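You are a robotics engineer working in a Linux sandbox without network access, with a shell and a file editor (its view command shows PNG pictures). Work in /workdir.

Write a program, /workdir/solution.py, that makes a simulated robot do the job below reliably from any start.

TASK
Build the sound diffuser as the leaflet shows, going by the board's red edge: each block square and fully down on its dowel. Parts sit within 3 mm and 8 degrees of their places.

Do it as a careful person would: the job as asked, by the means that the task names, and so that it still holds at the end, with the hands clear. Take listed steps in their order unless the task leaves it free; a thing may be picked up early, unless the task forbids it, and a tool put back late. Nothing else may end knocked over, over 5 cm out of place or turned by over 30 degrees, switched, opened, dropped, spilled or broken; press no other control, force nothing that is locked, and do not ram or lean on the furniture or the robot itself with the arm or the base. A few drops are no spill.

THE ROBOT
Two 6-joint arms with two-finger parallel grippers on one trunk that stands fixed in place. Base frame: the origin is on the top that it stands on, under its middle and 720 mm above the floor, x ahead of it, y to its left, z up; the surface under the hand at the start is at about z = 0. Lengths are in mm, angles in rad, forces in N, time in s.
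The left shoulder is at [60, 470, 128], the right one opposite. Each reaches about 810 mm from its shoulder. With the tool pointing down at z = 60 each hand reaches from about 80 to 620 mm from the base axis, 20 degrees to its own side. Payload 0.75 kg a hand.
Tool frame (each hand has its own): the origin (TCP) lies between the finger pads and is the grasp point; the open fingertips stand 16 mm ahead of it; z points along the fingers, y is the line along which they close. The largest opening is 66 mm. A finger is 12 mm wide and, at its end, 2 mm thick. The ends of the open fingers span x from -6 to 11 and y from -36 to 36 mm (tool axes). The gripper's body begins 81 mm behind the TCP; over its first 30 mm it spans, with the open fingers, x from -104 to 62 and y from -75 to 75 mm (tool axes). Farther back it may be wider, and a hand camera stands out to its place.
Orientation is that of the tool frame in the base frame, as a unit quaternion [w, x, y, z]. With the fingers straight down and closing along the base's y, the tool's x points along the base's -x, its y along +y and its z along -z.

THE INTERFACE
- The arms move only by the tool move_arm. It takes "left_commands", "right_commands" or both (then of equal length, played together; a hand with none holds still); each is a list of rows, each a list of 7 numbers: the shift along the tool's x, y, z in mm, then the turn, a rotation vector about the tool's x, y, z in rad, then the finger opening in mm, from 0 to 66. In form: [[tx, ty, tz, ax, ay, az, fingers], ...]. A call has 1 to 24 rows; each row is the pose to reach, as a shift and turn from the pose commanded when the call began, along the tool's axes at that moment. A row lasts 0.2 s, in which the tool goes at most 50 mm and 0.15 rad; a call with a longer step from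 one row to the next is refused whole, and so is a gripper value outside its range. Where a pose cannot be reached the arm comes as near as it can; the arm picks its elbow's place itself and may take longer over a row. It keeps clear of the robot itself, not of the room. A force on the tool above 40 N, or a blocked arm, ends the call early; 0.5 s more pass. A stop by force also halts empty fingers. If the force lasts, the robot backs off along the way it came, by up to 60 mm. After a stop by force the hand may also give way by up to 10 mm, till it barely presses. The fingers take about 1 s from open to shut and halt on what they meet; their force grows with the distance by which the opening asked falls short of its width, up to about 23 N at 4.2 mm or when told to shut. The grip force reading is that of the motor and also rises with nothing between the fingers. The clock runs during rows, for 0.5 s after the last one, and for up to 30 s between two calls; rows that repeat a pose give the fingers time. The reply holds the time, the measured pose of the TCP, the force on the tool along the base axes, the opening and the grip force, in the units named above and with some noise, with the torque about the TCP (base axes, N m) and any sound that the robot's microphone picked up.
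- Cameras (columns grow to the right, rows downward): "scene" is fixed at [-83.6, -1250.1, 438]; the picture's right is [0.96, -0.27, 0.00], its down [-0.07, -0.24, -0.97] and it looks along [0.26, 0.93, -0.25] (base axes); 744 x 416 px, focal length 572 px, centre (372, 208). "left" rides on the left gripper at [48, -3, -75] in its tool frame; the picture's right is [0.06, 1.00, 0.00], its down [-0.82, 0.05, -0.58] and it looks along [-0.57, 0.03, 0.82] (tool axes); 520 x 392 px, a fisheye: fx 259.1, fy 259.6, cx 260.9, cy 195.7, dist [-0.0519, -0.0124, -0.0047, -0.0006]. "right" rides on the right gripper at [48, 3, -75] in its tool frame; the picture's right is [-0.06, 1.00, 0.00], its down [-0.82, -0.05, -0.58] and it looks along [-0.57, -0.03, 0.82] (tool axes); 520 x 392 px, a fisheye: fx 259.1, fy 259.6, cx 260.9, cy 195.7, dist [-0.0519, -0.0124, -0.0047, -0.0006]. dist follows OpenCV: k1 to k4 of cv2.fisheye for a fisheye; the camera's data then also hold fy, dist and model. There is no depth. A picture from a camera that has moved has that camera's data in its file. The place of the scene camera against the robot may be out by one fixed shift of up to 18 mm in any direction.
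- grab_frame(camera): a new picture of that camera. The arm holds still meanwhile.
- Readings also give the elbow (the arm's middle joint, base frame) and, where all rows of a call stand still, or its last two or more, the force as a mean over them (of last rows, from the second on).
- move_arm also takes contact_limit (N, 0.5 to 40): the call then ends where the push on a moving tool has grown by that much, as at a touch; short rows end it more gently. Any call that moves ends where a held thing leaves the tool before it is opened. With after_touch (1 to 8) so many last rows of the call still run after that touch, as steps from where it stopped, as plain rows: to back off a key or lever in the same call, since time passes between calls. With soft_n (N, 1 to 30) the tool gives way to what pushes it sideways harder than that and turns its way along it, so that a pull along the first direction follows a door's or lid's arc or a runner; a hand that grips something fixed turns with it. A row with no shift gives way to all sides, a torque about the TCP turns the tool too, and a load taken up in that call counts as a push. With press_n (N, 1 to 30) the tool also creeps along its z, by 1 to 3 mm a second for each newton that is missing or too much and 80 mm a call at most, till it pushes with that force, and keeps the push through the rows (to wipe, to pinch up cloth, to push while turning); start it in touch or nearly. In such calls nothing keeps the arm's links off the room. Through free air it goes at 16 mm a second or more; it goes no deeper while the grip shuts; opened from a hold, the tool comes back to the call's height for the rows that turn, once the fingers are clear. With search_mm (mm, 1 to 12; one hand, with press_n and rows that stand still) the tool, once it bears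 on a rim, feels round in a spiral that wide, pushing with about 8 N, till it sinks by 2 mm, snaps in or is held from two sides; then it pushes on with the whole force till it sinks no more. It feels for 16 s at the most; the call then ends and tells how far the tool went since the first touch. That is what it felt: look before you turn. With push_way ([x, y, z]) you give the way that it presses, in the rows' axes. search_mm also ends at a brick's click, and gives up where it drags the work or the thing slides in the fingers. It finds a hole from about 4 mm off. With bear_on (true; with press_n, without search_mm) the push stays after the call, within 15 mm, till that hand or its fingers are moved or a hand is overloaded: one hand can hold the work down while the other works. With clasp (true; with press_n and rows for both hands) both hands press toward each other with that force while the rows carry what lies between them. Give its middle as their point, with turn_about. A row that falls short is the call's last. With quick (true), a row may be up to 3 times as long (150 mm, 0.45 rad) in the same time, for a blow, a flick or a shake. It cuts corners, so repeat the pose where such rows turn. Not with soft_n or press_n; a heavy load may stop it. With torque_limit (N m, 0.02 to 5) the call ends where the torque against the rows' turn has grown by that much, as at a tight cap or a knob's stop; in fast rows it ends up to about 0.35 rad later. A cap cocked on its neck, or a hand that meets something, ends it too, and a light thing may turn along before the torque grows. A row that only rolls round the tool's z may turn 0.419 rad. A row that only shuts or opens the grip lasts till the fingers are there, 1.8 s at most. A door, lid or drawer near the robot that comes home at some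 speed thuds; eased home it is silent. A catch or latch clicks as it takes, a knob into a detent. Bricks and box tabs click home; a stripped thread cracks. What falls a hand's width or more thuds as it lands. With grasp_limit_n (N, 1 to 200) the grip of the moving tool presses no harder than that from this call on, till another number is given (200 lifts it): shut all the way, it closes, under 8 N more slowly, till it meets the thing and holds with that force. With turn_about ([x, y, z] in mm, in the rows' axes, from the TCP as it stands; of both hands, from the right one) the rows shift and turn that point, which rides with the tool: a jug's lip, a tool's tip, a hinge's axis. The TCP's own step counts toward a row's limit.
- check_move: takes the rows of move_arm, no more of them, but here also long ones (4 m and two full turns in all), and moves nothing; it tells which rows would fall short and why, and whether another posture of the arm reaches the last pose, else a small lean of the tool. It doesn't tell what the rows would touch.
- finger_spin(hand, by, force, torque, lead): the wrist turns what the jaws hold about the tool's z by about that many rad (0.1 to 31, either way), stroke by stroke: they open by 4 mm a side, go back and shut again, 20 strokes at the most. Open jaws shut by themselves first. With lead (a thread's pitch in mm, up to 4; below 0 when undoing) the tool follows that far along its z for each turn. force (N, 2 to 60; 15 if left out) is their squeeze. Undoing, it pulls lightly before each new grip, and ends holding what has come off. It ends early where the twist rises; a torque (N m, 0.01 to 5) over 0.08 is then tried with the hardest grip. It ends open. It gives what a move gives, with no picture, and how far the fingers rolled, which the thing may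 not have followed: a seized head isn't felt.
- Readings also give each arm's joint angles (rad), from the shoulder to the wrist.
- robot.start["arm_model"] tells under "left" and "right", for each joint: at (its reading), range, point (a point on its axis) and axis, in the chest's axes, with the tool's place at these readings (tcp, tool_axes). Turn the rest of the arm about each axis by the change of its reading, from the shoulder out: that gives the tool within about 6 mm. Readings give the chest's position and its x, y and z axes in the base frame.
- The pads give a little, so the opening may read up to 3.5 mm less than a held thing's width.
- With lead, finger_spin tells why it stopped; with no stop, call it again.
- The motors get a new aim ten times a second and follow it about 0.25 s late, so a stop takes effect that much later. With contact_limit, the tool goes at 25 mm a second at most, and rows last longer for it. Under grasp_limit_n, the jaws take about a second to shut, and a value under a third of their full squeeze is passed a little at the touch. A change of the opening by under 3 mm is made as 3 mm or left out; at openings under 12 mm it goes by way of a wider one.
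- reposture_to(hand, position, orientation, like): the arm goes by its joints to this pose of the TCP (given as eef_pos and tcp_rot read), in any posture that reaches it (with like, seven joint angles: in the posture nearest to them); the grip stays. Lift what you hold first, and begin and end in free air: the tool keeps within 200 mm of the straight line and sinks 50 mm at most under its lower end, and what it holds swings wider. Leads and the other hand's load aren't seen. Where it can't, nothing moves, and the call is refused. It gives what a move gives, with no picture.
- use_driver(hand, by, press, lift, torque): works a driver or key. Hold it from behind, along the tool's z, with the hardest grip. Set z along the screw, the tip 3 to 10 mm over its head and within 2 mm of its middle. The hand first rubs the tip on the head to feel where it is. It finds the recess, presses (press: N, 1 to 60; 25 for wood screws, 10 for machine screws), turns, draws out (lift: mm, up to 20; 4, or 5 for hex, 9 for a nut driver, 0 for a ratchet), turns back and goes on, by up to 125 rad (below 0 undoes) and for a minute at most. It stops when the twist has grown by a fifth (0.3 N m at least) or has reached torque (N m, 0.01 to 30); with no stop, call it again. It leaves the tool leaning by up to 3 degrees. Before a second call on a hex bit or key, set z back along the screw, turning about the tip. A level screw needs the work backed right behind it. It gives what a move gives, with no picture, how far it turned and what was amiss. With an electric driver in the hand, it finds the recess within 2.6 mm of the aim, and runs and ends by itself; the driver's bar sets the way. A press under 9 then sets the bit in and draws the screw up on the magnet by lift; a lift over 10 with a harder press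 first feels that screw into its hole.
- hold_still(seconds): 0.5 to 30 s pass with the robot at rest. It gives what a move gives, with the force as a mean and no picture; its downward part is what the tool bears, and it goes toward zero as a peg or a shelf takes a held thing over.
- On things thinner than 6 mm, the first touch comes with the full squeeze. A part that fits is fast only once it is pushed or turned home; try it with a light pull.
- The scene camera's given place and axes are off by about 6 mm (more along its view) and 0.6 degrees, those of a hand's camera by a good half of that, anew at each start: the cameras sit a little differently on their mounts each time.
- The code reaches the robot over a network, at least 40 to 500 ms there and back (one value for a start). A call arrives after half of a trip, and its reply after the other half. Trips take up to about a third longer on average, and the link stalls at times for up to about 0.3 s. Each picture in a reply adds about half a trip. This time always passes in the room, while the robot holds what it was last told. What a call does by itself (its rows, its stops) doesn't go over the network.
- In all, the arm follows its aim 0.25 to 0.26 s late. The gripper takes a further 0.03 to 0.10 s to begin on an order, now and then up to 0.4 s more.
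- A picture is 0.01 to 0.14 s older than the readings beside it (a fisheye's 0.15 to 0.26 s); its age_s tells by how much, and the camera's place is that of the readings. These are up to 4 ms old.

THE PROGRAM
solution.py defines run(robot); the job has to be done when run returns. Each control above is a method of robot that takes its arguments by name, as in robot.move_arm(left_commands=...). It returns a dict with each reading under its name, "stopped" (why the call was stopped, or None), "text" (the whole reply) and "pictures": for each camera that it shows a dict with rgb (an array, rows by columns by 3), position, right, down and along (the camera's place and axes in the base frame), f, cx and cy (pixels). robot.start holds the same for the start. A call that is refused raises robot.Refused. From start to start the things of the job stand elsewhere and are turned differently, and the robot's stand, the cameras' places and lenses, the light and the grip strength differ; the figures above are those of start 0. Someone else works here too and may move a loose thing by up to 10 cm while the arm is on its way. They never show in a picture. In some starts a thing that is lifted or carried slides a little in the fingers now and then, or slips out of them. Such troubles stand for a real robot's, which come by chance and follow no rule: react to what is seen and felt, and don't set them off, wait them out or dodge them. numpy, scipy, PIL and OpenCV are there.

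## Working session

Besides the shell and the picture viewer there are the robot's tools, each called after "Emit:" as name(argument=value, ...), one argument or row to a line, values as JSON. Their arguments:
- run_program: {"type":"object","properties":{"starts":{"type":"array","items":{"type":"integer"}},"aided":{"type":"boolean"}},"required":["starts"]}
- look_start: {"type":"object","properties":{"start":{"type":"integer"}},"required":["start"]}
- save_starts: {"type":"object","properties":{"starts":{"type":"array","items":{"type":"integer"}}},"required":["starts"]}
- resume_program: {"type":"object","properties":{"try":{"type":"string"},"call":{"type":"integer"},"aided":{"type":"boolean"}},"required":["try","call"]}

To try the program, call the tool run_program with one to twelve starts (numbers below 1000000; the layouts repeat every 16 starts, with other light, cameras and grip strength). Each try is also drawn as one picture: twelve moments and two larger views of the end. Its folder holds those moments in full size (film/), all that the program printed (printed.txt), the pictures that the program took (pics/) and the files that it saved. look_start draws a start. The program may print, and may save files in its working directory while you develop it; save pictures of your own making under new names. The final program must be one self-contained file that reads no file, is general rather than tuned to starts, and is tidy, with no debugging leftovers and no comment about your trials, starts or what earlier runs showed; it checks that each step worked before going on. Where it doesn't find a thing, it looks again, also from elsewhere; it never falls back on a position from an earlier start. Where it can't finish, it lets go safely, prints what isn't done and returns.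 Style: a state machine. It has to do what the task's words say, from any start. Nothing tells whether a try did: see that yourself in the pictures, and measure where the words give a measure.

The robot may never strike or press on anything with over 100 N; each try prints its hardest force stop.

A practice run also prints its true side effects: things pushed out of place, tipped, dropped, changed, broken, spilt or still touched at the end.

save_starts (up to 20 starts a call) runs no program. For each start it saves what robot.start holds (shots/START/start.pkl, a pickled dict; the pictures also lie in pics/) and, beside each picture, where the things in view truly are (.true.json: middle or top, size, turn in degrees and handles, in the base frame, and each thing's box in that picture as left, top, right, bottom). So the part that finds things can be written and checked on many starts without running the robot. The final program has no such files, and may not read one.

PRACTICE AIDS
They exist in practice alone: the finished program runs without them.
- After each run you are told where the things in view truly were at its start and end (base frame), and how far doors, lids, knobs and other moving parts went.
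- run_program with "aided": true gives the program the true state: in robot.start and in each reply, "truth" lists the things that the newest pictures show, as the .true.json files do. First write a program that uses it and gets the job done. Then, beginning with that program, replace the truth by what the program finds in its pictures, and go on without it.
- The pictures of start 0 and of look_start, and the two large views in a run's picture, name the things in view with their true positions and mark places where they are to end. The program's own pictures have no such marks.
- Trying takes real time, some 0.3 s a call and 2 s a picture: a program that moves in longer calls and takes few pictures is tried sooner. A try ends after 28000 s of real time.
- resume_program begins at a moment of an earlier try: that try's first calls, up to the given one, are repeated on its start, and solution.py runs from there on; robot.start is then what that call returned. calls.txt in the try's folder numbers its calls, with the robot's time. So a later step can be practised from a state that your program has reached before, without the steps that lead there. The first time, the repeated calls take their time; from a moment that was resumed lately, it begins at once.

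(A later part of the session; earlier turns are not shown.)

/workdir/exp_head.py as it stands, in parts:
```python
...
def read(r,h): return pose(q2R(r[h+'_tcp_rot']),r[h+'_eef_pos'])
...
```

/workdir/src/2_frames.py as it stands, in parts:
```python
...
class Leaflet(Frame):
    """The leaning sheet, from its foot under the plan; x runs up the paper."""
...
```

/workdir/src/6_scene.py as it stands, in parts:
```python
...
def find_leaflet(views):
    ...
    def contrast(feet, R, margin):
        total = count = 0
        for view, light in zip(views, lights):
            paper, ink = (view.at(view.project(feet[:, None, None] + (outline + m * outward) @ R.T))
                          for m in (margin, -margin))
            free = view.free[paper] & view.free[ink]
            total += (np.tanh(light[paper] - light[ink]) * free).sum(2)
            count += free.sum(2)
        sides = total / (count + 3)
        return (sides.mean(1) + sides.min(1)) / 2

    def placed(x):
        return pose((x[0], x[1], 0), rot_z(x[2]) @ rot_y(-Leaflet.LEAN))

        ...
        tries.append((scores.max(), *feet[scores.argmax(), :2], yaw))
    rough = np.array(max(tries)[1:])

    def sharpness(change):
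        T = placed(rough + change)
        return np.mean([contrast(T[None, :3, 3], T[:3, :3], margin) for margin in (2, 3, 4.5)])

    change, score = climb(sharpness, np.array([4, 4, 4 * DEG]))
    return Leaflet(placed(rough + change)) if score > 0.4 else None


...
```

View /workdir/v/a.png

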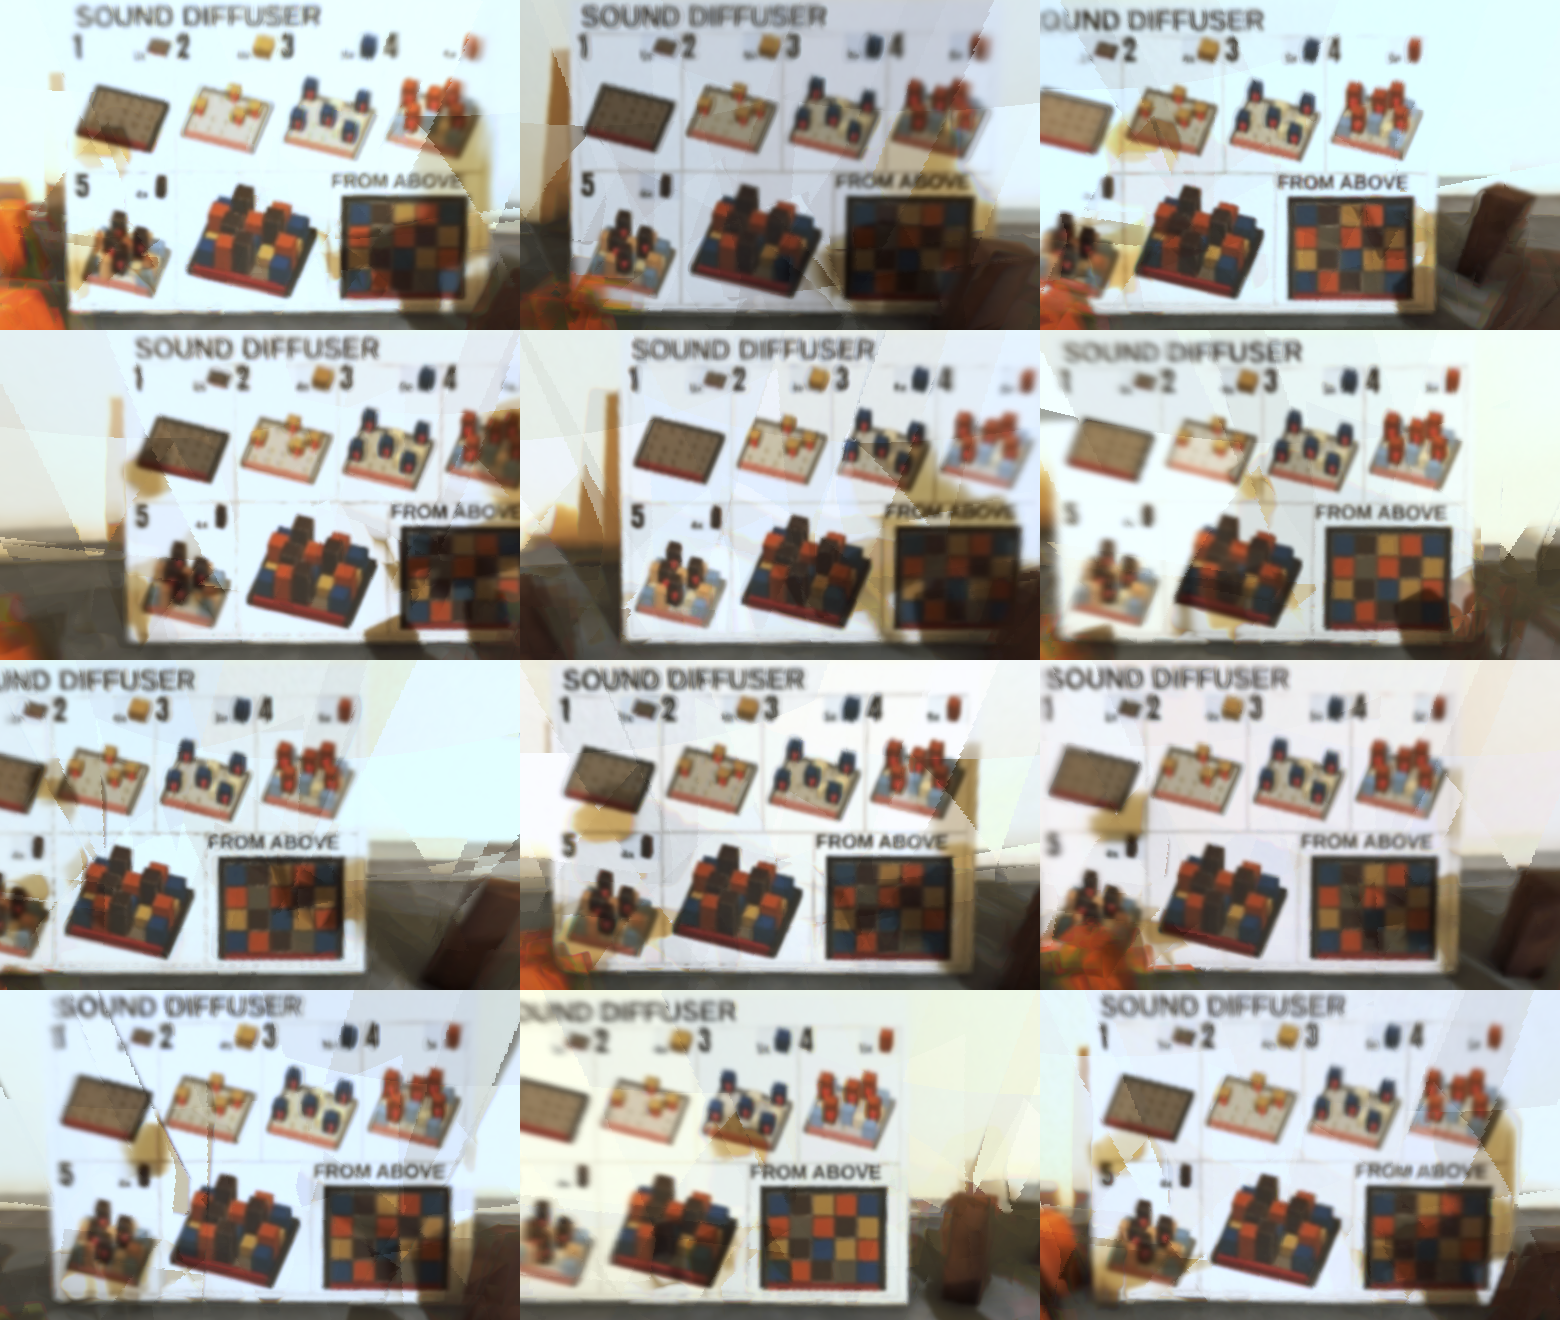

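```bash
cd /workdir && python3 - <<'E'
s=open('src/6_scene.py').read()
s=s.replace("""        sides = total / (count + 3)
        return (sides.mean(1) + sides.min(1)) / 2
""","""        return np.sort(total / (count + 3), 1) @ [0.25, 0.35, 0.25, 0.15]
""").replace("    return Leaflet(placed(rough + change)) if score > 0.4 else None","    print(round(score,2),round(max(tries)[0],2),end=' ')\n    return Leaflet(placed(rough + change)) if score > 0.3 else None")
open('src/6_scene.py','w').write(s)
E
OMP_NUM_THREADS=1 python3 t17.py; sed -i '/print(round(score,2)/d' src/6_scene.py
```

```text
0.64 0.65 17 [ 519. -143.    4.] 1 6  |  76 82(460,-190) 75(395,240) 79 17(560,-155) |  77[4 7] 88 87 79[3 1] 75 |  95 86 89 80 91 |  89 91 73 80 23(685,105) 29(625,-205) 38(530,75) 36(535,-55)
0.49 0.51 18 [ 534. -176.   -1.] 1 5  |  74 76(455,225) 80 78(390,-260) 19(580,-195) |  86 91[1 5] 90[1 6] 88[3 6] 89 |  90 93 93 93 91 |  85 81 85 76[1 7]
0.72 0.72 19 [477. -50.  -1.] 1 6  |  77[1 -7] 77(400,265) 80(415,-160) 74[0 -5] |  82 87[3 -5] 80[3 5] 88 80[2 6] |  94 92 88 90 81 |  87 84 83 80[0 4] 17(685,-90) 2(685,35) 18(650,-120)
0.61 0.63 20 [ 482. -152.   -6.] 1 4  |  73(395,-130) 78(400,285) 77 82[1 4] 21(520,-175) |  87[2 4] 85 86 84 91 |  92 85 92 84[1 4] 84 |  88 90 78 77 18(685,60)
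0.53 0.55 21 [ 497. -227.   -4.] 1 3  |  72 83(485,165) 76(450,-240) 81 15(540,-230) |  87 71 83 83 88 |  94 86 90 90 81[3 3] |  81 79 77 75
0.63 0.66 22 [518.  14.  -2.] 1 3  |  84 81(465,-60) 80 80(430,340) 22(425,-555) |  80 88[0 -6] 85[2 6] 89 89 |  89 92 84 84 87 |  88 88 89 89 17(685,-45) 17(685,290)
0.72 0.75 24 [483. -71.   1.] 1 4  |  80[0 5] 82(410,-260) 73(425,240) 77 |  84 86 89 87 89 |  90 88 90 92 88 |  90 84 92 62[3 2] 14(635,210) 16(685,-110) 20(585,-115)
0.73 0.72 25 [ 503. -108.   -3.] 1 3  |  84[2 6] 79(380,285) 70(470,-225) 78[2 -10] |  91[4 10] 92[4 3] 86 87 85 |  90 91 93 90 92 |  89 76 75 73[5 -2]
0.7 0.73 26 [516. -73.  -3.] 1 4  |  77 85(530,-225) 58(450,225) 79 |  87 92 91[1 7] 86 91 |  93 91 91 85 75 |  72 85[3 -2] 71 64 22(620,-125)
0.67 0.7 27 [535. -75.  -0.] 1 4  |  66[1 10] 82 77(400,-115) 72(490,330) |  75[3 3] 86 89 86 89 |  89 83 93 91 93 |  82 87 90 87
0.73 0.74 29 [504.  58.  -0.] 1 3  |  81[5 5] 73 79(410,-120) 64(395,340) |  85 89 89[3 4] 85 90 |  87 88 92 89 90 |  89 83 85 82 25(625,-560) 27(620,-15) 15(685,25) 30(525,140)
0.64 0.67 30 [ 523. -127.   -1.] 1 4  |  74[2 -6] 79(475,-180) 63(500,260) 74[2 -4] 20(570,-145) |  82 86 87 88 88 0 |  86 90 90 90 88 |  90 86 77 82 33(635,-195)
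```

```bash
cd /workdir && ls -la . src && cat src/1_geometry.py src/2_frames.py
```

```text
.:
total 289752
drwxr-xr-x  8 agent agent      4096 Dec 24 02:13 .
drwxr-xr-x 22 root  root       4096 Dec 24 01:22 ..
-rw-r--r--  1 agent agent      1693 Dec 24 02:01 body.py
-rw-r--r--  1 agent agent    208562 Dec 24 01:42 cal1.pkl
-rw-r--r--  1 agent agent    127227 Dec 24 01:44 cal2.pkl
-rw-r--r--  1 agent agent 274246167 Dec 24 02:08 cal3.pkl
-rw-r--r--  1 agent agent      4628 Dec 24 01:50 exp_head.py
-rw-r--r--  1 agent agent      1194 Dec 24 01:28 geo.py
-rw-r--r--  1 agent agent      1911 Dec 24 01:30 kin.py
-rw-r--r--  1 agent agent      2428 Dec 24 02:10 lab.py
-rw-r--r--  1 agent agent   7861824 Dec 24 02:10 lab1.npy
-rw-r--r--  1 agent agent   7863428 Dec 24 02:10 lab1.pkl
-rw-r--r--  1 agent agent   6179305 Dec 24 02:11 leaf.pkl
-rw-r--r--  1 agent agent     50797 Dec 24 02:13 leaf2.pkl
-rw-r--r--  1 agent agent       629 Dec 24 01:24 mont.py
drwxr-xr-x  2 agent agent      4096 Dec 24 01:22 pics
drwxr-xr-x 22 agent agent      4096 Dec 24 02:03 runs
drwxr-xr-x 18 agent agent      4096 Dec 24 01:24 shots
-rw-r--r--  1 agent agent      4974 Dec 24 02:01 solution.py
drwxr-xr-x  2 agent agent      4096 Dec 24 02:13 src
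drwxr-xr-x  3 agent agent      4096 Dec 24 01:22 start0
-rw-r--r--  1 agent agent      1154 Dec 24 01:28 t1.py
-rw-r--r--  1 agent agent      1798 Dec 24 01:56 t10.py
-rw-r--r--  1 agent agent      1104 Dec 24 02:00 t11.py
-rw-r--r--  1 agent agent      1143 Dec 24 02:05 t12.py
-rw-r--r--  1 agent agent      2744 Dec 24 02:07 t13.py
-rw-r--r--  1 agent agent      1347 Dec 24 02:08 t14.py
-rw-r--r--  1 agent agent       507 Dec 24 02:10 t15.py
-rw-r--r--  1 agent agent      1379 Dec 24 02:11 t16.py
-rw-r--r--  1 agent agent      1678 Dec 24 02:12 t17.py
-rw-r--r--  1 agent agent       459 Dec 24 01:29 t2.py
-rw-r--r--  1 agent agent       619 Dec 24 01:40 t3.py
-rw-r--r--  1 agent agent       802 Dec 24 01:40 t4.py
-rw-r--r--  1 agent agent      1851 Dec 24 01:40 t5.py
-rw-r--r--  1 agent agent      1566 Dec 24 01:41 t6.py
-rw-r--r--  1 agent agent      2229 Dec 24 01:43 t7.py
-rw-r--r--  1 agent agent      1777 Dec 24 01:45 t8.py
-rw-r--r--  1 agent agent      1142 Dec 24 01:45 t9.py
-rw-r--r--  1 agent agent      2435 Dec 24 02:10 train.py
drwxr-xr-x  2 agent agent      4096 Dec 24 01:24 v
-rw-r--r--  1 agent agent      9480 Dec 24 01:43 vis.py

src:
total 52
drwxr-xr-x 2 agent agent  4096 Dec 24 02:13 .
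drwxr-xr-x 8 agent agent  4096 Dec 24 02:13 ..
-rw-r--r-- 1 agent agent  3686 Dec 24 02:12 1_geometry.py
-rw-r--r-- 1 agent agent  5550 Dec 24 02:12 2_frames.py
-rw-r--r-- 1 agent agent   851 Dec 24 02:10 3_palette.py
-rw-r--r-- 1 agent agent 13052 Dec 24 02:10 4_view.py
-rw-r--r-- 1 agent agent   678 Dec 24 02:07 5_arm.py
-rw-r--r-- 1 agent agent  7989 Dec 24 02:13 6_scene.py
"""Builds the sound diffuser that the leaflet shows.

The hand cameras find the board, the leaflet and the blocks. Every picture also refines
the arms' calibration, so that a held block can be steered onto its dowel by sight.
Lengths are in mm and angles in rad.
"""
import itertools
from collections import Counter, namedtuple

import cv2
import numpy as np
from scipy.optimize import linear_sum_assignment, minimize
from scipy.spatial.transform import Rotation

DEG = np.pi / 180


# ---------------------------------------------------------------- geometry

def rot(vector):
    return cv2.Rodrigues(np.asarray(vector, float))[0]


def rot_vector(R):
    return Rotation.from_matrix(R).as_rotvec()


def rot_y(angle):
    c, s = np.cos(angle), np.sin(angle)
    return np.array([[c, 0, s], [0, 1, 0], [-s, 0, c]])


def rot_z(angle):
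    c, s = np.cos(angle), np.sin(angle)
    return np.array([[c, -s, 0], [s, c, 0], [0, 0, 1]])


def pose(position=(0, 0, 0), R=None):
    T = np.eye(4)
    T[:3, 3] = position
    if R is not None:
        T[:3, :3] = R
    return T


def inverse(T):
    return pose(-T[:3, :3].T @ T[:3, 3], T[:3, :3].T)


def apply(T, points):
    return points @ T[:3, :3].T + T[:3, 3]


def raised(T, height):
    return pose((0, 0, height)) @ T


def grid(*axes):
    """All combinations of the given values, one in each row."""
    return np.stack(np.meshgrid(*axes, indexing="ij"), -1).reshape(-1, len(axes)).astype(float)


def climb(score, steps):
    """The best point of score near zero, and its value; steps are the first strides."""
    simplex = np.r_[np.zeros((1, len(steps))), np.eye(len(steps))]
    best = minimize(lambda x: -score(x * steps), simplex[0], method="Nelder-Mead",
                    options=dict(initial_simplex=simplex, xatol=0.05, fatol=1, maxfev=250))
    return best.x * steps, -best.fun


# ---------------------------------------------------------------- kinematics

UPPER_ARM = np.array([59.55, 0, 300])
FOREARM, HAND_LENGTH = 300, 199.74
JOINT_LOW = np.array([-2.9, -1.7, 0.55, -1.5, 0.35, -2.85])
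JOINT_HIGH = np.array([2.9, 1.15, 2.95, 1.5, 2.12, 2.85])


def forward(q):
    """The tool's pose from the shoulder, and a point and the axis of each joint."""
    waist = rot_z(q[0])
    upper = waist @ rot_y(q[1])
    fore = upper @ rot_y(q[2]) @ rot_z(q[3])
    hand = fore @ rot_y(q[4]) @ rot_z(q[5])
    elbow = upper @ UPPER_ARM
    wrist = elbow + FOREARM * fore[:, 2]
    points = np.array([0 * elbow, 0 * elbow, elbow, wrist, wrist, wrist])
    axes = np.array([waist[:, 2], waist[:, 1], waist[:, 1], fore[:, 2], fore[:, 1], hand[:, 2]])
    return pose(wrist + HAND_LENGTH * hand[:, 2], hand), points, axes


def backward(T):
    """The joint angles for a tool pose given from the shoulder; stretched out if too far."""
    wrist = T[:3, 3] - HAND_LENGTH * T[:3, 2]
    upper, kink = np.linalg.norm(UPPER_ARM), np.arctan2(UPPER_ARM[0], UPPER_ARM[2])
    cosine = np.clip((wrist @ wrist - upper ** 2 - FOREARM ** 2) / (2 * upper * FOREARM), -1, 1)
    bend = np.arccos(cosine)
    waist = np.arctan2(wrist[1], wrist[0])
    shoulder = (np.arctan2(np.hypot(wrist[0], wrist[1]), wrist[2]) - kink
                - np.arctan2(FOREARM * np.sin(bend), upper + FOREARM * cosine))
    M = (rot_z(waist) @ rot_y(shoulder + bend + kink)).T @ T[:3, :3]
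    return np.array([waist, shoulder, bend + kink, np.arctan2(M[1, 2], M[0, 2]),
                     np.arccos(np.clip(M[2, 2], -1, 1)), np.arctan2(M[2, 1], -M[2, 0])])


def tool_pose(position, heading, tilt=0.0):
    """Fingers down and leaning by tilt toward heading; the camera is on the other side."""
    return pose(position, rot_z(heading) @ rot_y(np.pi - tilt))


# ---------------------------------------------------------------- the parts

YELLOW, BLUE, ORANGE, BROWN, RED, FLOOR, GREY, DOWEL, PAPER = range(9)
LOOKS_LIKE = np.array([YELLOW, BLUE, ORANGE, BROWN, RED, FLOOR, GREY, YELLOW, GREY])
NAMES = {YELLOW: "yellow", BLUE: "blue", ORANGE: "orange", BROWN: "brown"}
HEIGHTS = {YELLOW: 30, BLUE: 55, ORANGE: 80, BROWN: 105}
SIDE, PITCH = 38, 40
CELLS = list(itertools.product(range(4), range(5)))  # rows from the red edge, columns from the left
FLOOR_TOP, RIM_TOP, RIM_WIDTH, INNER_X, INNER_Y = 17.8, 25.2, 11.5, 81.35, 101.1
DOWEL_LENGTH, DOWEL_RADIUS = 15.5, 3.85

Box = namedtuple("Box", "kind frame centre half")


def adjoint(T):
    """Takes a small shift and turn from the axes of T to those that T is given in."""
    A = np.zeros((6, 6))
    A[:3, :3] = A[3:, 3:] = T[:3, :3]
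    A[:3, 3:] = np.cross(T[:3, 3], T[:3, :3].T).T
    return A


class Frame:
    """A pose that rides on a parent frame and is refined from pictures."""

    UNITS = [1, 1, 1, DEG, DEG, DEG]

    def __init__(self, local, parent=None):
        self.local, self.parent = local, parent

    def relative(self, q):
        return self.local

    def world(self, q=None):
        """The pose on the table; q stands in for the present joint readings."""
        T = self.relative(q)
        return T if self.parent is None else self.parent.world(q) @ T

    def adjust(self, local, change):
        self.local = local @ pose(change[:3], rot(change[3:]))

    def twists(self, q):
        """How each of the six adjustments moves what rides on this frame."""
        return adjoint(self.world(q))


class Joints(Frame):
    """The six joints of an arm; local holds what their readings are off by."""

    UNITS = [DEG] * 6

    def __init__(self, parent):
        super().__init__(np.zeros(6), parent)
        self.read = np.zeros(6)

    def angles(self, q):
        return (self.read if q is None else q) + self.local

    def relative(self, q):
        return forward(self.angles(q))[0]

    def adjust(self, local, change):
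        self.local = local + change

    def twists(self, q):
        _, points, axes = forward(self.angles(q))
        return adjoint(self.parent.world()) @ np.c_[np.cross(points, axes), axes].T


class Block(Frame):
    """A block; its origin is the mouth of its hole."""

    def __init__(self, kind, local):
        super().__init__(local)
        self.kind, self.height, self.cell = kind, HEIGHTS[kind], None
        self.box = Box(kind, self, (0, 0, self.height / 2), (SIDE / 2, SIDE / 2, self.height / 2))


class Board(Frame):
    """The board; its origin is under its middle and x points away from the red edge."""

    def boxes(self, cells):
        x, y, z = INNER_X + RIM_WIDTH / 2, INNER_Y + RIM_WIDTH / 2, RIM_TOP / 2
        boxes = [Box(FLOOR, self, (0, 0, FLOOR_TOP / 2), (INNER_X, INNER_Y, FLOOR_TOP / 2))]
        for sign, kind in ((-1, RED), (1, GREY)):
            boxes.append(Box(kind, self, (sign * x, 0, z), (RIM_WIDTH / 2, INNER_Y, z)))
            boxes.append(Box(GREY, self, (0, sign * y, z), (INNER_X + RIM_WIDTH, RIM_WIDTH / 2, z)))
        for cell in cells:
            boxes.append(Box(DOWEL, self, raised(self.seat(cell), DOWEL_LENGTH / 2)[:3, 3],
                             (DOWEL_RADIUS, DOWEL_RADIUS, DOWEL_LENGTH / 2)))
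        return boxes

    @staticmethod
    def seat(cell):
        return pose(((cell[0] - 1.5) * PITCH, (2 - cell[1]) * PITCH, FLOOR_TOP))


class Leaflet(Frame):
    """The leaning sheet, from its foot under the plan; x runs up the paper."""

    LEAN, PLAN_MIDDLE, PLAN_SCALE = 57 * DEG, np.array([72.5, 0, 0]), 0.558

    def box(self):
        return Box(PAPER, self, (163, 125, -4), (163, 211, 4))

    @classmethod
    def printed(cls, points):
        """Where the plan shows these points of the board."""
        return points * [cls.PLAN_SCALE, cls.PLAN_SCALE, 0] + cls.PLAN_MIDDLE


class Solids:
    """Boxes at their present places, as arrays."""

    def __init__(self, boxes, q=None):
        poses = {frame: frame.world(q) for frame in {box.frame for box in boxes}}
        T = np.array([poses[box.frame] for box in boxes])
        self.R = T[:, :3, :3]
        self.centre = T[:, :3, 3] + np.einsum("bij,bj->bi", self.R, [box.centre for box in boxes])
        self.half = np.array([box.half for box in boxes], float)
        self.kind = np.array([box.kind for box in boxes])

    def points(self, index, unit):
        """Points on the indexed boxes, from coordinates that run from -1 to 1."""
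        return np.einsum("nij,nj->ni", self.R[index], unit * self.half[index]) + self.centre[index]

    def cast(self, origin, rays):
        """The kind of box that each ray meets first, and how far off. Dowels don't count."""
        solid = self.kind != DOWEL
        start = np.einsum("bi,bij->bj", origin - self.centre[solid], self.R[solid])[:, None]
        slowness = 1 / (rays @ self.R[solid] + 1e-12)
        middle, width = -start * slowness, self.half[solid, None] * np.abs(slowness)
        near, far = (middle - width).max(2), (middle + width).min(2)
        near[(near > far) | (near < 0)] = np.inf
        depth = near.min(0)
        return np.where(np.isfinite(depth), self.kind[solid][near.argmin(0)], GREY), depth

    def gaps(self, points):
        """The least distance from the points to each box; below zero inside."""
        out = np.abs((points - self.centre[:, None]) @ self.R) - self.half[:, None]
        return (np.linalg.norm(np.maximum(out, 0), axis=2) + np.minimum(out.max(2), 0)).min(1)
```

```bash
cd /workdir && cat src/4_view.py src/5_arm.py; head -c 1500 src/3_palette.py; wc src/*
```

```text
def colour_features(rgb):
    logs = np.log(np.asarray(rgb, np.float32) + 12)
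    return logs @ np.array([[1, 14, 0], [1, -14, 11], [1, 0, -11]], np.float32)


def colour_table():
    """For each of 64 x 64 x 64 colours, the chance that it is a surface of each kind."""
    levels = ((np.arange(64) + 0.5) / 4) ** 2
    features = colour_features(grid(levels, levels, levels))
    table = np.full((len(features), len(SWATCHES)), 1e-12, np.float32)
    for kind, swatches in SWATCHES.items():
        for swatch in swatches.split():
            distance = ((features - colour_features(list(bytes.fromhex(swatch)))) ** 2).sum(1)
            table[:, kind] += np.exp(-np.minimum(distance, 60))
    return table / table.sum(1, keepdims=True)


COLOUR_TABLE = colour_table()
FINGER_OUTLINE = np.array([[10, 0, 16], [-3, 0, 16], [10, 3, 16], [30, 0, -47], [30, 24, -47],
                           [30, 30, -65], [30, 0, -65], [-23, 5, -59], [-23, 5, -76],
                           [12, 60, -74], [15, 45, -58], [-23, 40, -76]], float)
EDGE_MIDDLES = np.array([m for m in grid(*[(-1, 0, 1)] * 3) if np.abs(m).sum() == 2])
EDGE_AXES = 1 - np.abs(EDGE_MIDDLES)
BOX_OUTLINE = np.r_[EDGE_MIDDLES, grid(*[(-1, 1)] * 3)]


def colour_index(rgb):
    level = (4 * np.sqrt(np.clip(rgb, 0, 255))).astype(np.int32)
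    return level[..., 0] * 4096 + level[..., 1] * 64 + level[..., 2]


def white_of(views):
    """The camera's colour cast, from the lit and nearly grey parts of its pictures."""
    rgb = np.concatenate([view.raw[:150][view.free[:150]][::7] for view in views]) + 1.0
    low, high = rgb.min(1), rgb.max(1)
    rgb = rgb[(high < 235) & (low > 70) & (low > 0.72 * high)]
    return np.median(rgb / rgb.mean(1, keepdims=True), 0) if len(rgb) else np.ones(3)


class View:
    """A picture of a hand's fisheye camera, with the joint readings that go with it."""

    def __init__(self, picture, arm):
        self.arm = arm
        axes = np.array([picture["right"], picture["down"], picture["along"]]).T
        camera = pose(picture["position"], Rotation.from_matrix(axes).as_matrix())
        self.q = backward(inverse(arm.shoulder) @ camera @ inverse(arm.mount))
        self.focal = np.array([picture["f"], picture["fy"]])
        self.middle = np.array([picture["cx"], picture["cy"]])
        self.distortion = np.r_[np.array(picture["dist"])[::-1], 1]
        self.raw = np.asarray(picture["rgb"])
        self.free = self.unhidden()
        self.develop(arm.white)
        self.place()

    def develop(self, white):
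        self.rgb = (self.raw / white).astype(np.float32)
        self.index = colour_index(cv2.GaussianBlur(self.rgb, (0, 0), 0.8))

    def place(self):
        """Takes over the arm's latest calibration."""
        self.T = self.arm.camera.world(self.q)
        self.origin = self.T[:3, 3]

    def unhidden(self):
        """The pixels that are inside the lens's circle and not on a finger."""
        fingers = np.zeros(self.raw.shape[:2], np.uint8)
        share = np.linspace(0, 1, 7)[:, None, None, None]
        for sign in (1, -1):
            corners = (FINGER_OUTLINE + [0, self.arm.width / 2, 0]) * [1, sign, 1]
            points = (corners * share + corners[:, None] * (1 - share)).reshape(-1, 3)
            pixels = self.pixels(apply(inverse(self.arm.camera.local), points))
            cv2.fillConvexPoly(fingers, cv2.convexHull(pixels.astype(np.int32)), 1)
        lens = cv2.circle(np.zeros_like(fingers), self.middle.astype(int).tolist(), 255, 1, -1)
        lens[[0, -1]] = lens[:, [0, -1]] = 0
        return lens > cv2.dilate(fingers, np.ones((7, 7), np.uint8))

    def pixels(self, points):
        radius = np.hypot(points[..., 0], points[..., 1]) + 1e-9
        angle = np.arctan2(radius, points[..., 2])
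        bent = angle * np.polyval(self.distortion, np.minimum(angle, 1.3) ** 2)
        return points[..., :2] * (bent / radius)[..., None] * self.focal + self.middle

    def project(self, points):
        return self.pixels((points - self.origin) @ self.T[:3, :3])

    def rays(self, pixels):
        flat = (pixels - self.middle) / self.focal
        bent = np.linalg.norm(flat, axis=-1, keepdims=True) + 1e-9
        angles = np.linspace(0, 1.3, 300)
        angle = np.interp(bent, angles * np.polyval(self.distortion, angles ** 2), angles)
        return np.concatenate([flat * np.sin(angle) / bent, np.cos(angle)], -1) @ self.T[:3, :3].T

    def at(self, pixels):
        """Row and column indices for the pixels; outside the picture, those of its border."""
        whole = np.clip(pixels + 0.5, 0, np.array(self.free.shape[::-1]) - 1).astype(int)
        return whole[..., 1], whole[..., 0]

    def colours(self, pixels):
        return cv2.remap(self.rgb, pixels.astype(np.float32), None, cv2.INTER_LINEAR,
                         borderMode=cv2.BORDER_REPLICATE)

    def silhouette(self, block):
        """A mask of the pixels that the block covers."""
        points = apply(block.world(self.q), BOX_OUTLINE * block.box.half + block.box.centre)
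        hull = cv2.convexHull((self.project(points) * 16).astype(np.int32))
        mask = np.zeros(self.free.shape, np.uint8)
        ahead = ((points - self.origin) @ self.T[:3, 2]).min() > 0
        return cv2.fillConvexPoly(mask, hull, 1, shift=4) if ahead else mask


Edges = namedtuple("Edges", "box unit normal target weight")


def edge_samples(view, solids):
    """Points on the edges that face the camera: their box, place, direction and share."""
    eye = np.einsum("bi,bij->bj", view.origin - solids.centre, solids.R)
    facing = (eye[:, None] * EDGE_MIDDLES > solids.half[:, None]).any(2)
    sight = EDGE_MIDDLES * solids.half[:, None] - eye[:, None]
    span = np.linalg.norm(np.cross(sight, 2 * EDGE_AXES * solids.half[:, None]), axis=2)
    counts = np.minimum(span / (sight ** 2).sum(2) * view.focal[0] / 5, 50).astype(int)
    counts = (counts * facing * ~np.isin(solids.kind, (DOWEL, PAPER))[:, None]).ravel()
    edge = np.repeat(np.arange(len(counts)), counts)
    along = (np.arange(len(edge)) - (np.cumsum(counts) - counts)[edge] + 1) / (counts[edge] + 1)
    unit = EDGE_MIDDLES[edge % 12] + EDGE_AXES[edge % 12] * (2 * along - 1)[:, None]

    dowels = np.flatnonzero(solids.kind == DOWEL)
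    around = np.array([90, 90, -90, -90, 135, 180, -135]) * DEG
    angle = (np.arctan2(eye[dowels, 1], eye[dowels, 0])[:, None] + around).ravel()
    height = np.tile([0.3, -0.3, 0.3, -0.3, 0.75, 0.75, 0.75], len(dowels))
    return (np.r_[edge // 12, np.repeat(dowels, len(around))],
            np.r_[unit, np.c_[np.cos(angle), np.sin(angle), height]],
            np.r_[EDGE_AXES[edge % 12], np.c_[-np.sin(angle), np.cos(angle), 0 * height]],
            np.r_[1 / (1 + counts[edge] / 6), np.full(len(angle), 0.3)])


def find_edges(view, solids, reach):
    """Looks up to reach pixels across each expected edge for the expected change of colour."""
    box, unit, direction, share = edge_samples(view, solids)
    points = solids.points(box, unit)
    pixels = view.project(points)
    tangent = view.project(solids.points(box, unit + 0.01 * direction)) - pixels
    tangent /= np.linalg.norm(tangent, axis=1, keepdims=True) + 1e-12
    normal = tangent[:, ::-1] * [1, -1]
    use = np.flatnonzero(view.free[view.at(pixels + 3 * normal)]
                         & view.free[view.at(pixels - 3 * normal)])

    across = np.array([-2.5, -0.6, 0, 0.6, 2.5])[:, None, None]
    rays = view.rays(pixels[use] + across * normal[use]).reshape(-1, 3)
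    kinds, depth = (a.reshape(5, -1) for a in solids.cast(view.origin, rays))
    plain = ((depth[2] > np.linalg.norm(points[use] - view.origin, axis=1) - 1.5)
             & (kinds[0] == kinds[1]) & (kinds[3] == kinds[4]))
    dowel = solids.kind[box[use]] == DOWEL
    wider = view.project(solids.points(box[use], unit[use] * [1.2, 1.2, 1]))
    outward = ((wider - pixels[use]) * normal[use]).sum(1) > 0
    before = np.where(dowel & outward, DOWEL, kinds[1])
    after = np.where(dowel & ~outward, DOWEL, kinds[3])
    plain &= np.where(before == after, (before < RED) & (reach <= 3), ~dowel | (reach <= 6))
    use, before, after = use[plain], before[plain], after[plain]
    if not len(use):
        return None

    steps = np.arange(-reach - 4, reach + 5)
    line = pixels[use, None] + steps[:, None] * normal[use, None]
    colours = sum(view.colours(line + a * tangent[use, None]) for a in (-1.5, 0, 1.5)) / 3
    offset, quality = best_step(colours, before, after)
    return Edges(box[use], unit[use], normal[use], pixels[use] + offset[:, None] * normal[use],
                 share[use] * np.clip((quality - 0.15) / 0.35, 0, 1))


def best_step(colours, before, after):
    """Where each line of colours turns from one kind to the other, and how clearly."""
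    def shifted(a, by):
        return a[:, 4 + by:a.shape[1] - 4 + by]

    index = colour_index(colours)
    first, second = (COLOUR_TABLE[index, LOOKS_LIKE[kind, None]] for kind in (before, after))
    leaning = (second - first) / (first + second + 0.02)
    turn = np.clip(sum(shifted(leaning, i) - shifted(leaning, -i) for i in (1, 2, 3)) / 6, 0, 1)
    turn[before == after] = 0.5
    slope = np.linalg.norm(np.roll(colours, -1, 1) - np.roll(colours, 1, 1), axis=2)
    left, centre, right = (shifted(slope, i) for i in (-1, 0, 1))
    contrast = centre / (shifted(colours, 0).mean(2) + 25)
    quality = turn * contrast / (contrast + 0.12) * (centre >= np.maximum(left, right))
    places = np.arange(quality.shape[1]) - quality.shape[1] // 2
    best = np.arange(len(quality)), (quality * (1 - 0.3 * (places / places[-1]) ** 2)).argmax(1)
    fine = np.clip(0.5 * (left - right) / np.minimum(left - 2 * centre + right, -1e-6), -0.5, 0.5)
    return (places + fine)[best], quality[best]


class Filter:
    """An iterated Kalman filter over the frames, with six numbers for each."""

    def __init__(self):
        self.spans = {}
        self.cov = np.zeros((0, 0))

    def reset(self, frame, sigma, about=None):
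        if frame not in self.spans:
            self.spans[frame] = slice(len(self.cov), len(self.cov) + 6)
            self.cov = np.pad(self.cov, (0, 6))
        self.cov[self.spans[frame]] = 0
        self.cov[:, self.spans[frame]] = 0
        self.loosen(frame, sigma, about)

    def loosen(self, frame, sigma, about=None):
        """Adds doubt (mm and degrees) along the frame's axes, or those of the pose about."""
        root = np.diag(np.multiply(sigma, frame.UNITS))
        if about is not None:
            root = adjoint(inverse(frame.world()) @ about) @ root
        self.cov[self.spans[frame], self.spans[frame]] += root @ root.T

    def motion(self, frame, q):
        """How all the numbers of the filter move this frame."""
        M = np.zeros((6, len(self.cov)))
        while frame is not None:
            if frame in self.spans:
                M[:, self.spans[frame]] = frame.twists(q)
            frame = frame.parent
        return M

    def linearise(self, view, boxes, edges):
        """How far each edge is off in pixels, and how the filter's numbers change that."""
        points = Solids(boxes, view.q).points(edges.box, edges.unit)
        pixels = view.project(points)
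        slope = np.stack([((view.project(points + 0.01 * axis) - pixels) * edges.normal).sum(1)
                          for axis in np.eye(3)], 1) * 100
        slope = np.c_[slope, np.cross(points, slope)]
        J = -slope @ self.motion(view.arm.camera, view.q)
        for frame in {boxes[i].frame for i in np.unique(edges.box)}:
            rows = np.array([box.frame is frame for box in boxes])[edges.box]
            J[rows] += slope[rows] @ self.motion(frame, view.q)
        return ((edges.target - pixels) * edges.normal).sum(1), J

    def update(self, view, boxes, reaches):
        """Fits the frames to the edges in the picture, over shorter and shorter reaches.

        Returns, for each frame, how many of its edge points fit and how many were expected.
        """
        start = {frame: frame.local for frame in self.spans}
        change, cov = np.zeros(len(self.cov)), self.cov
        view.place()
        for reach in reaches:
            edges = find_edges(view, Solids(boxes, view.q), reach)
            if edges is None:
                return Counter(), Counter()
            off, J = self.linearise(view, boxes, edges)
            wanted = off + J @ change
            for scale in (reach / 2, reach / 3):
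                weight = edges.weight / (1 + (off / scale) ** 2) ** 2 / 0.3
                cov = np.linalg.solve(np.eye(len(cov)) + self.cov @ (J.T * weight @ J), self.cov)
                change = cov @ (J.T @ (weight * wanted))
                off = wanted - J @ change
            for frame, span in self.spans.items():
                frame.adjust(start[frame], change[span])
            view.place()
        self.cov = (cov + cov.T) / 2
        fits = (np.abs(off) < 1) & (edges.weight > 0)
        return (Counter(boxes[i].frame for i in edges.box[fits]),
                Counter(boxes[i].frame for i in edges.box))


# ---------------------------------------------------------------- the arms

class Arm:
    def __init__(self, robot, hand):
        self.robot, self.hand = robot, hand
        self.side = 1 if hand == "left" else -1
        self.shoulder = pose((60, 470 * self.side, 128))
        self.mount = pose((47.9, -2.88 * self.side, -74.9), rot_z(-0.06 * self.side)
                          @ rot_y(-np.arctan2(0.575, 0.8182)) @ rot_z(np.pi / 2))
        self.base = Frame(self.shoulder)
        self.joints = Joints(self.base)
        self.tool = Frame(pose(), self.joints)
        self.camera = Frame(self.mount, self.tool)
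        self.white = np.ones(3)
        self.width = 66


# ---------------------------------------------------------------- pictures

# How each kind of surface looks, from deep shade to glare.
SWATCHES = {
    YELLOW: "332614 643f19 6e4d27 896929 95834b a69545 cec363 d8c97a fff49d f3ffb4 ffffaa e5ffcc",
    BLUE: "121317 1c1f25 1e2327 212729 252e31 253241 4b393d 304262 3c568e 3b5ea8 4d81d2 779ad2",
    ORANGE: "3c1e13 532610 7f3a1f 943e1d a7441c c75a24 d66d29 ff8742 ff9b3a ffc047 ffaf65 f6b78a",
    BROWN: "1e120e 241510 251712 2b1d1b 3d2821 3c2822 483128 51382e 553a2f 644538 6e4a3a 8a553e",
    RED: "c6362a d13f31 d04639 d55043 d25f53 c68f95",
    FLOOR: "7d6648 a8896b b09174 b49477 ba9a7c ba9a7e c1a083 caa88c cca98d ddb79d e5bfa5 eec8b0",
    GREY: "1e1414 1d1917 231f1d 343228 34312a 363429 373627 403b38 5a4715 45403f 2e6d2e 484444 "
          "4b4749 4c484b 4e4b50 68483e 525059 c4c8ff",
}
  108   482  3686 src/1_geometry.py
  143   713  5550 src/2_frames.py
   15   111   851 src/3_palette.py
  262  1556 13052 src/4_view.py
   17    68   678 src/5_arm.py
  169  1022  7989 src/6_scene.py
  714  3952 31806 total
```

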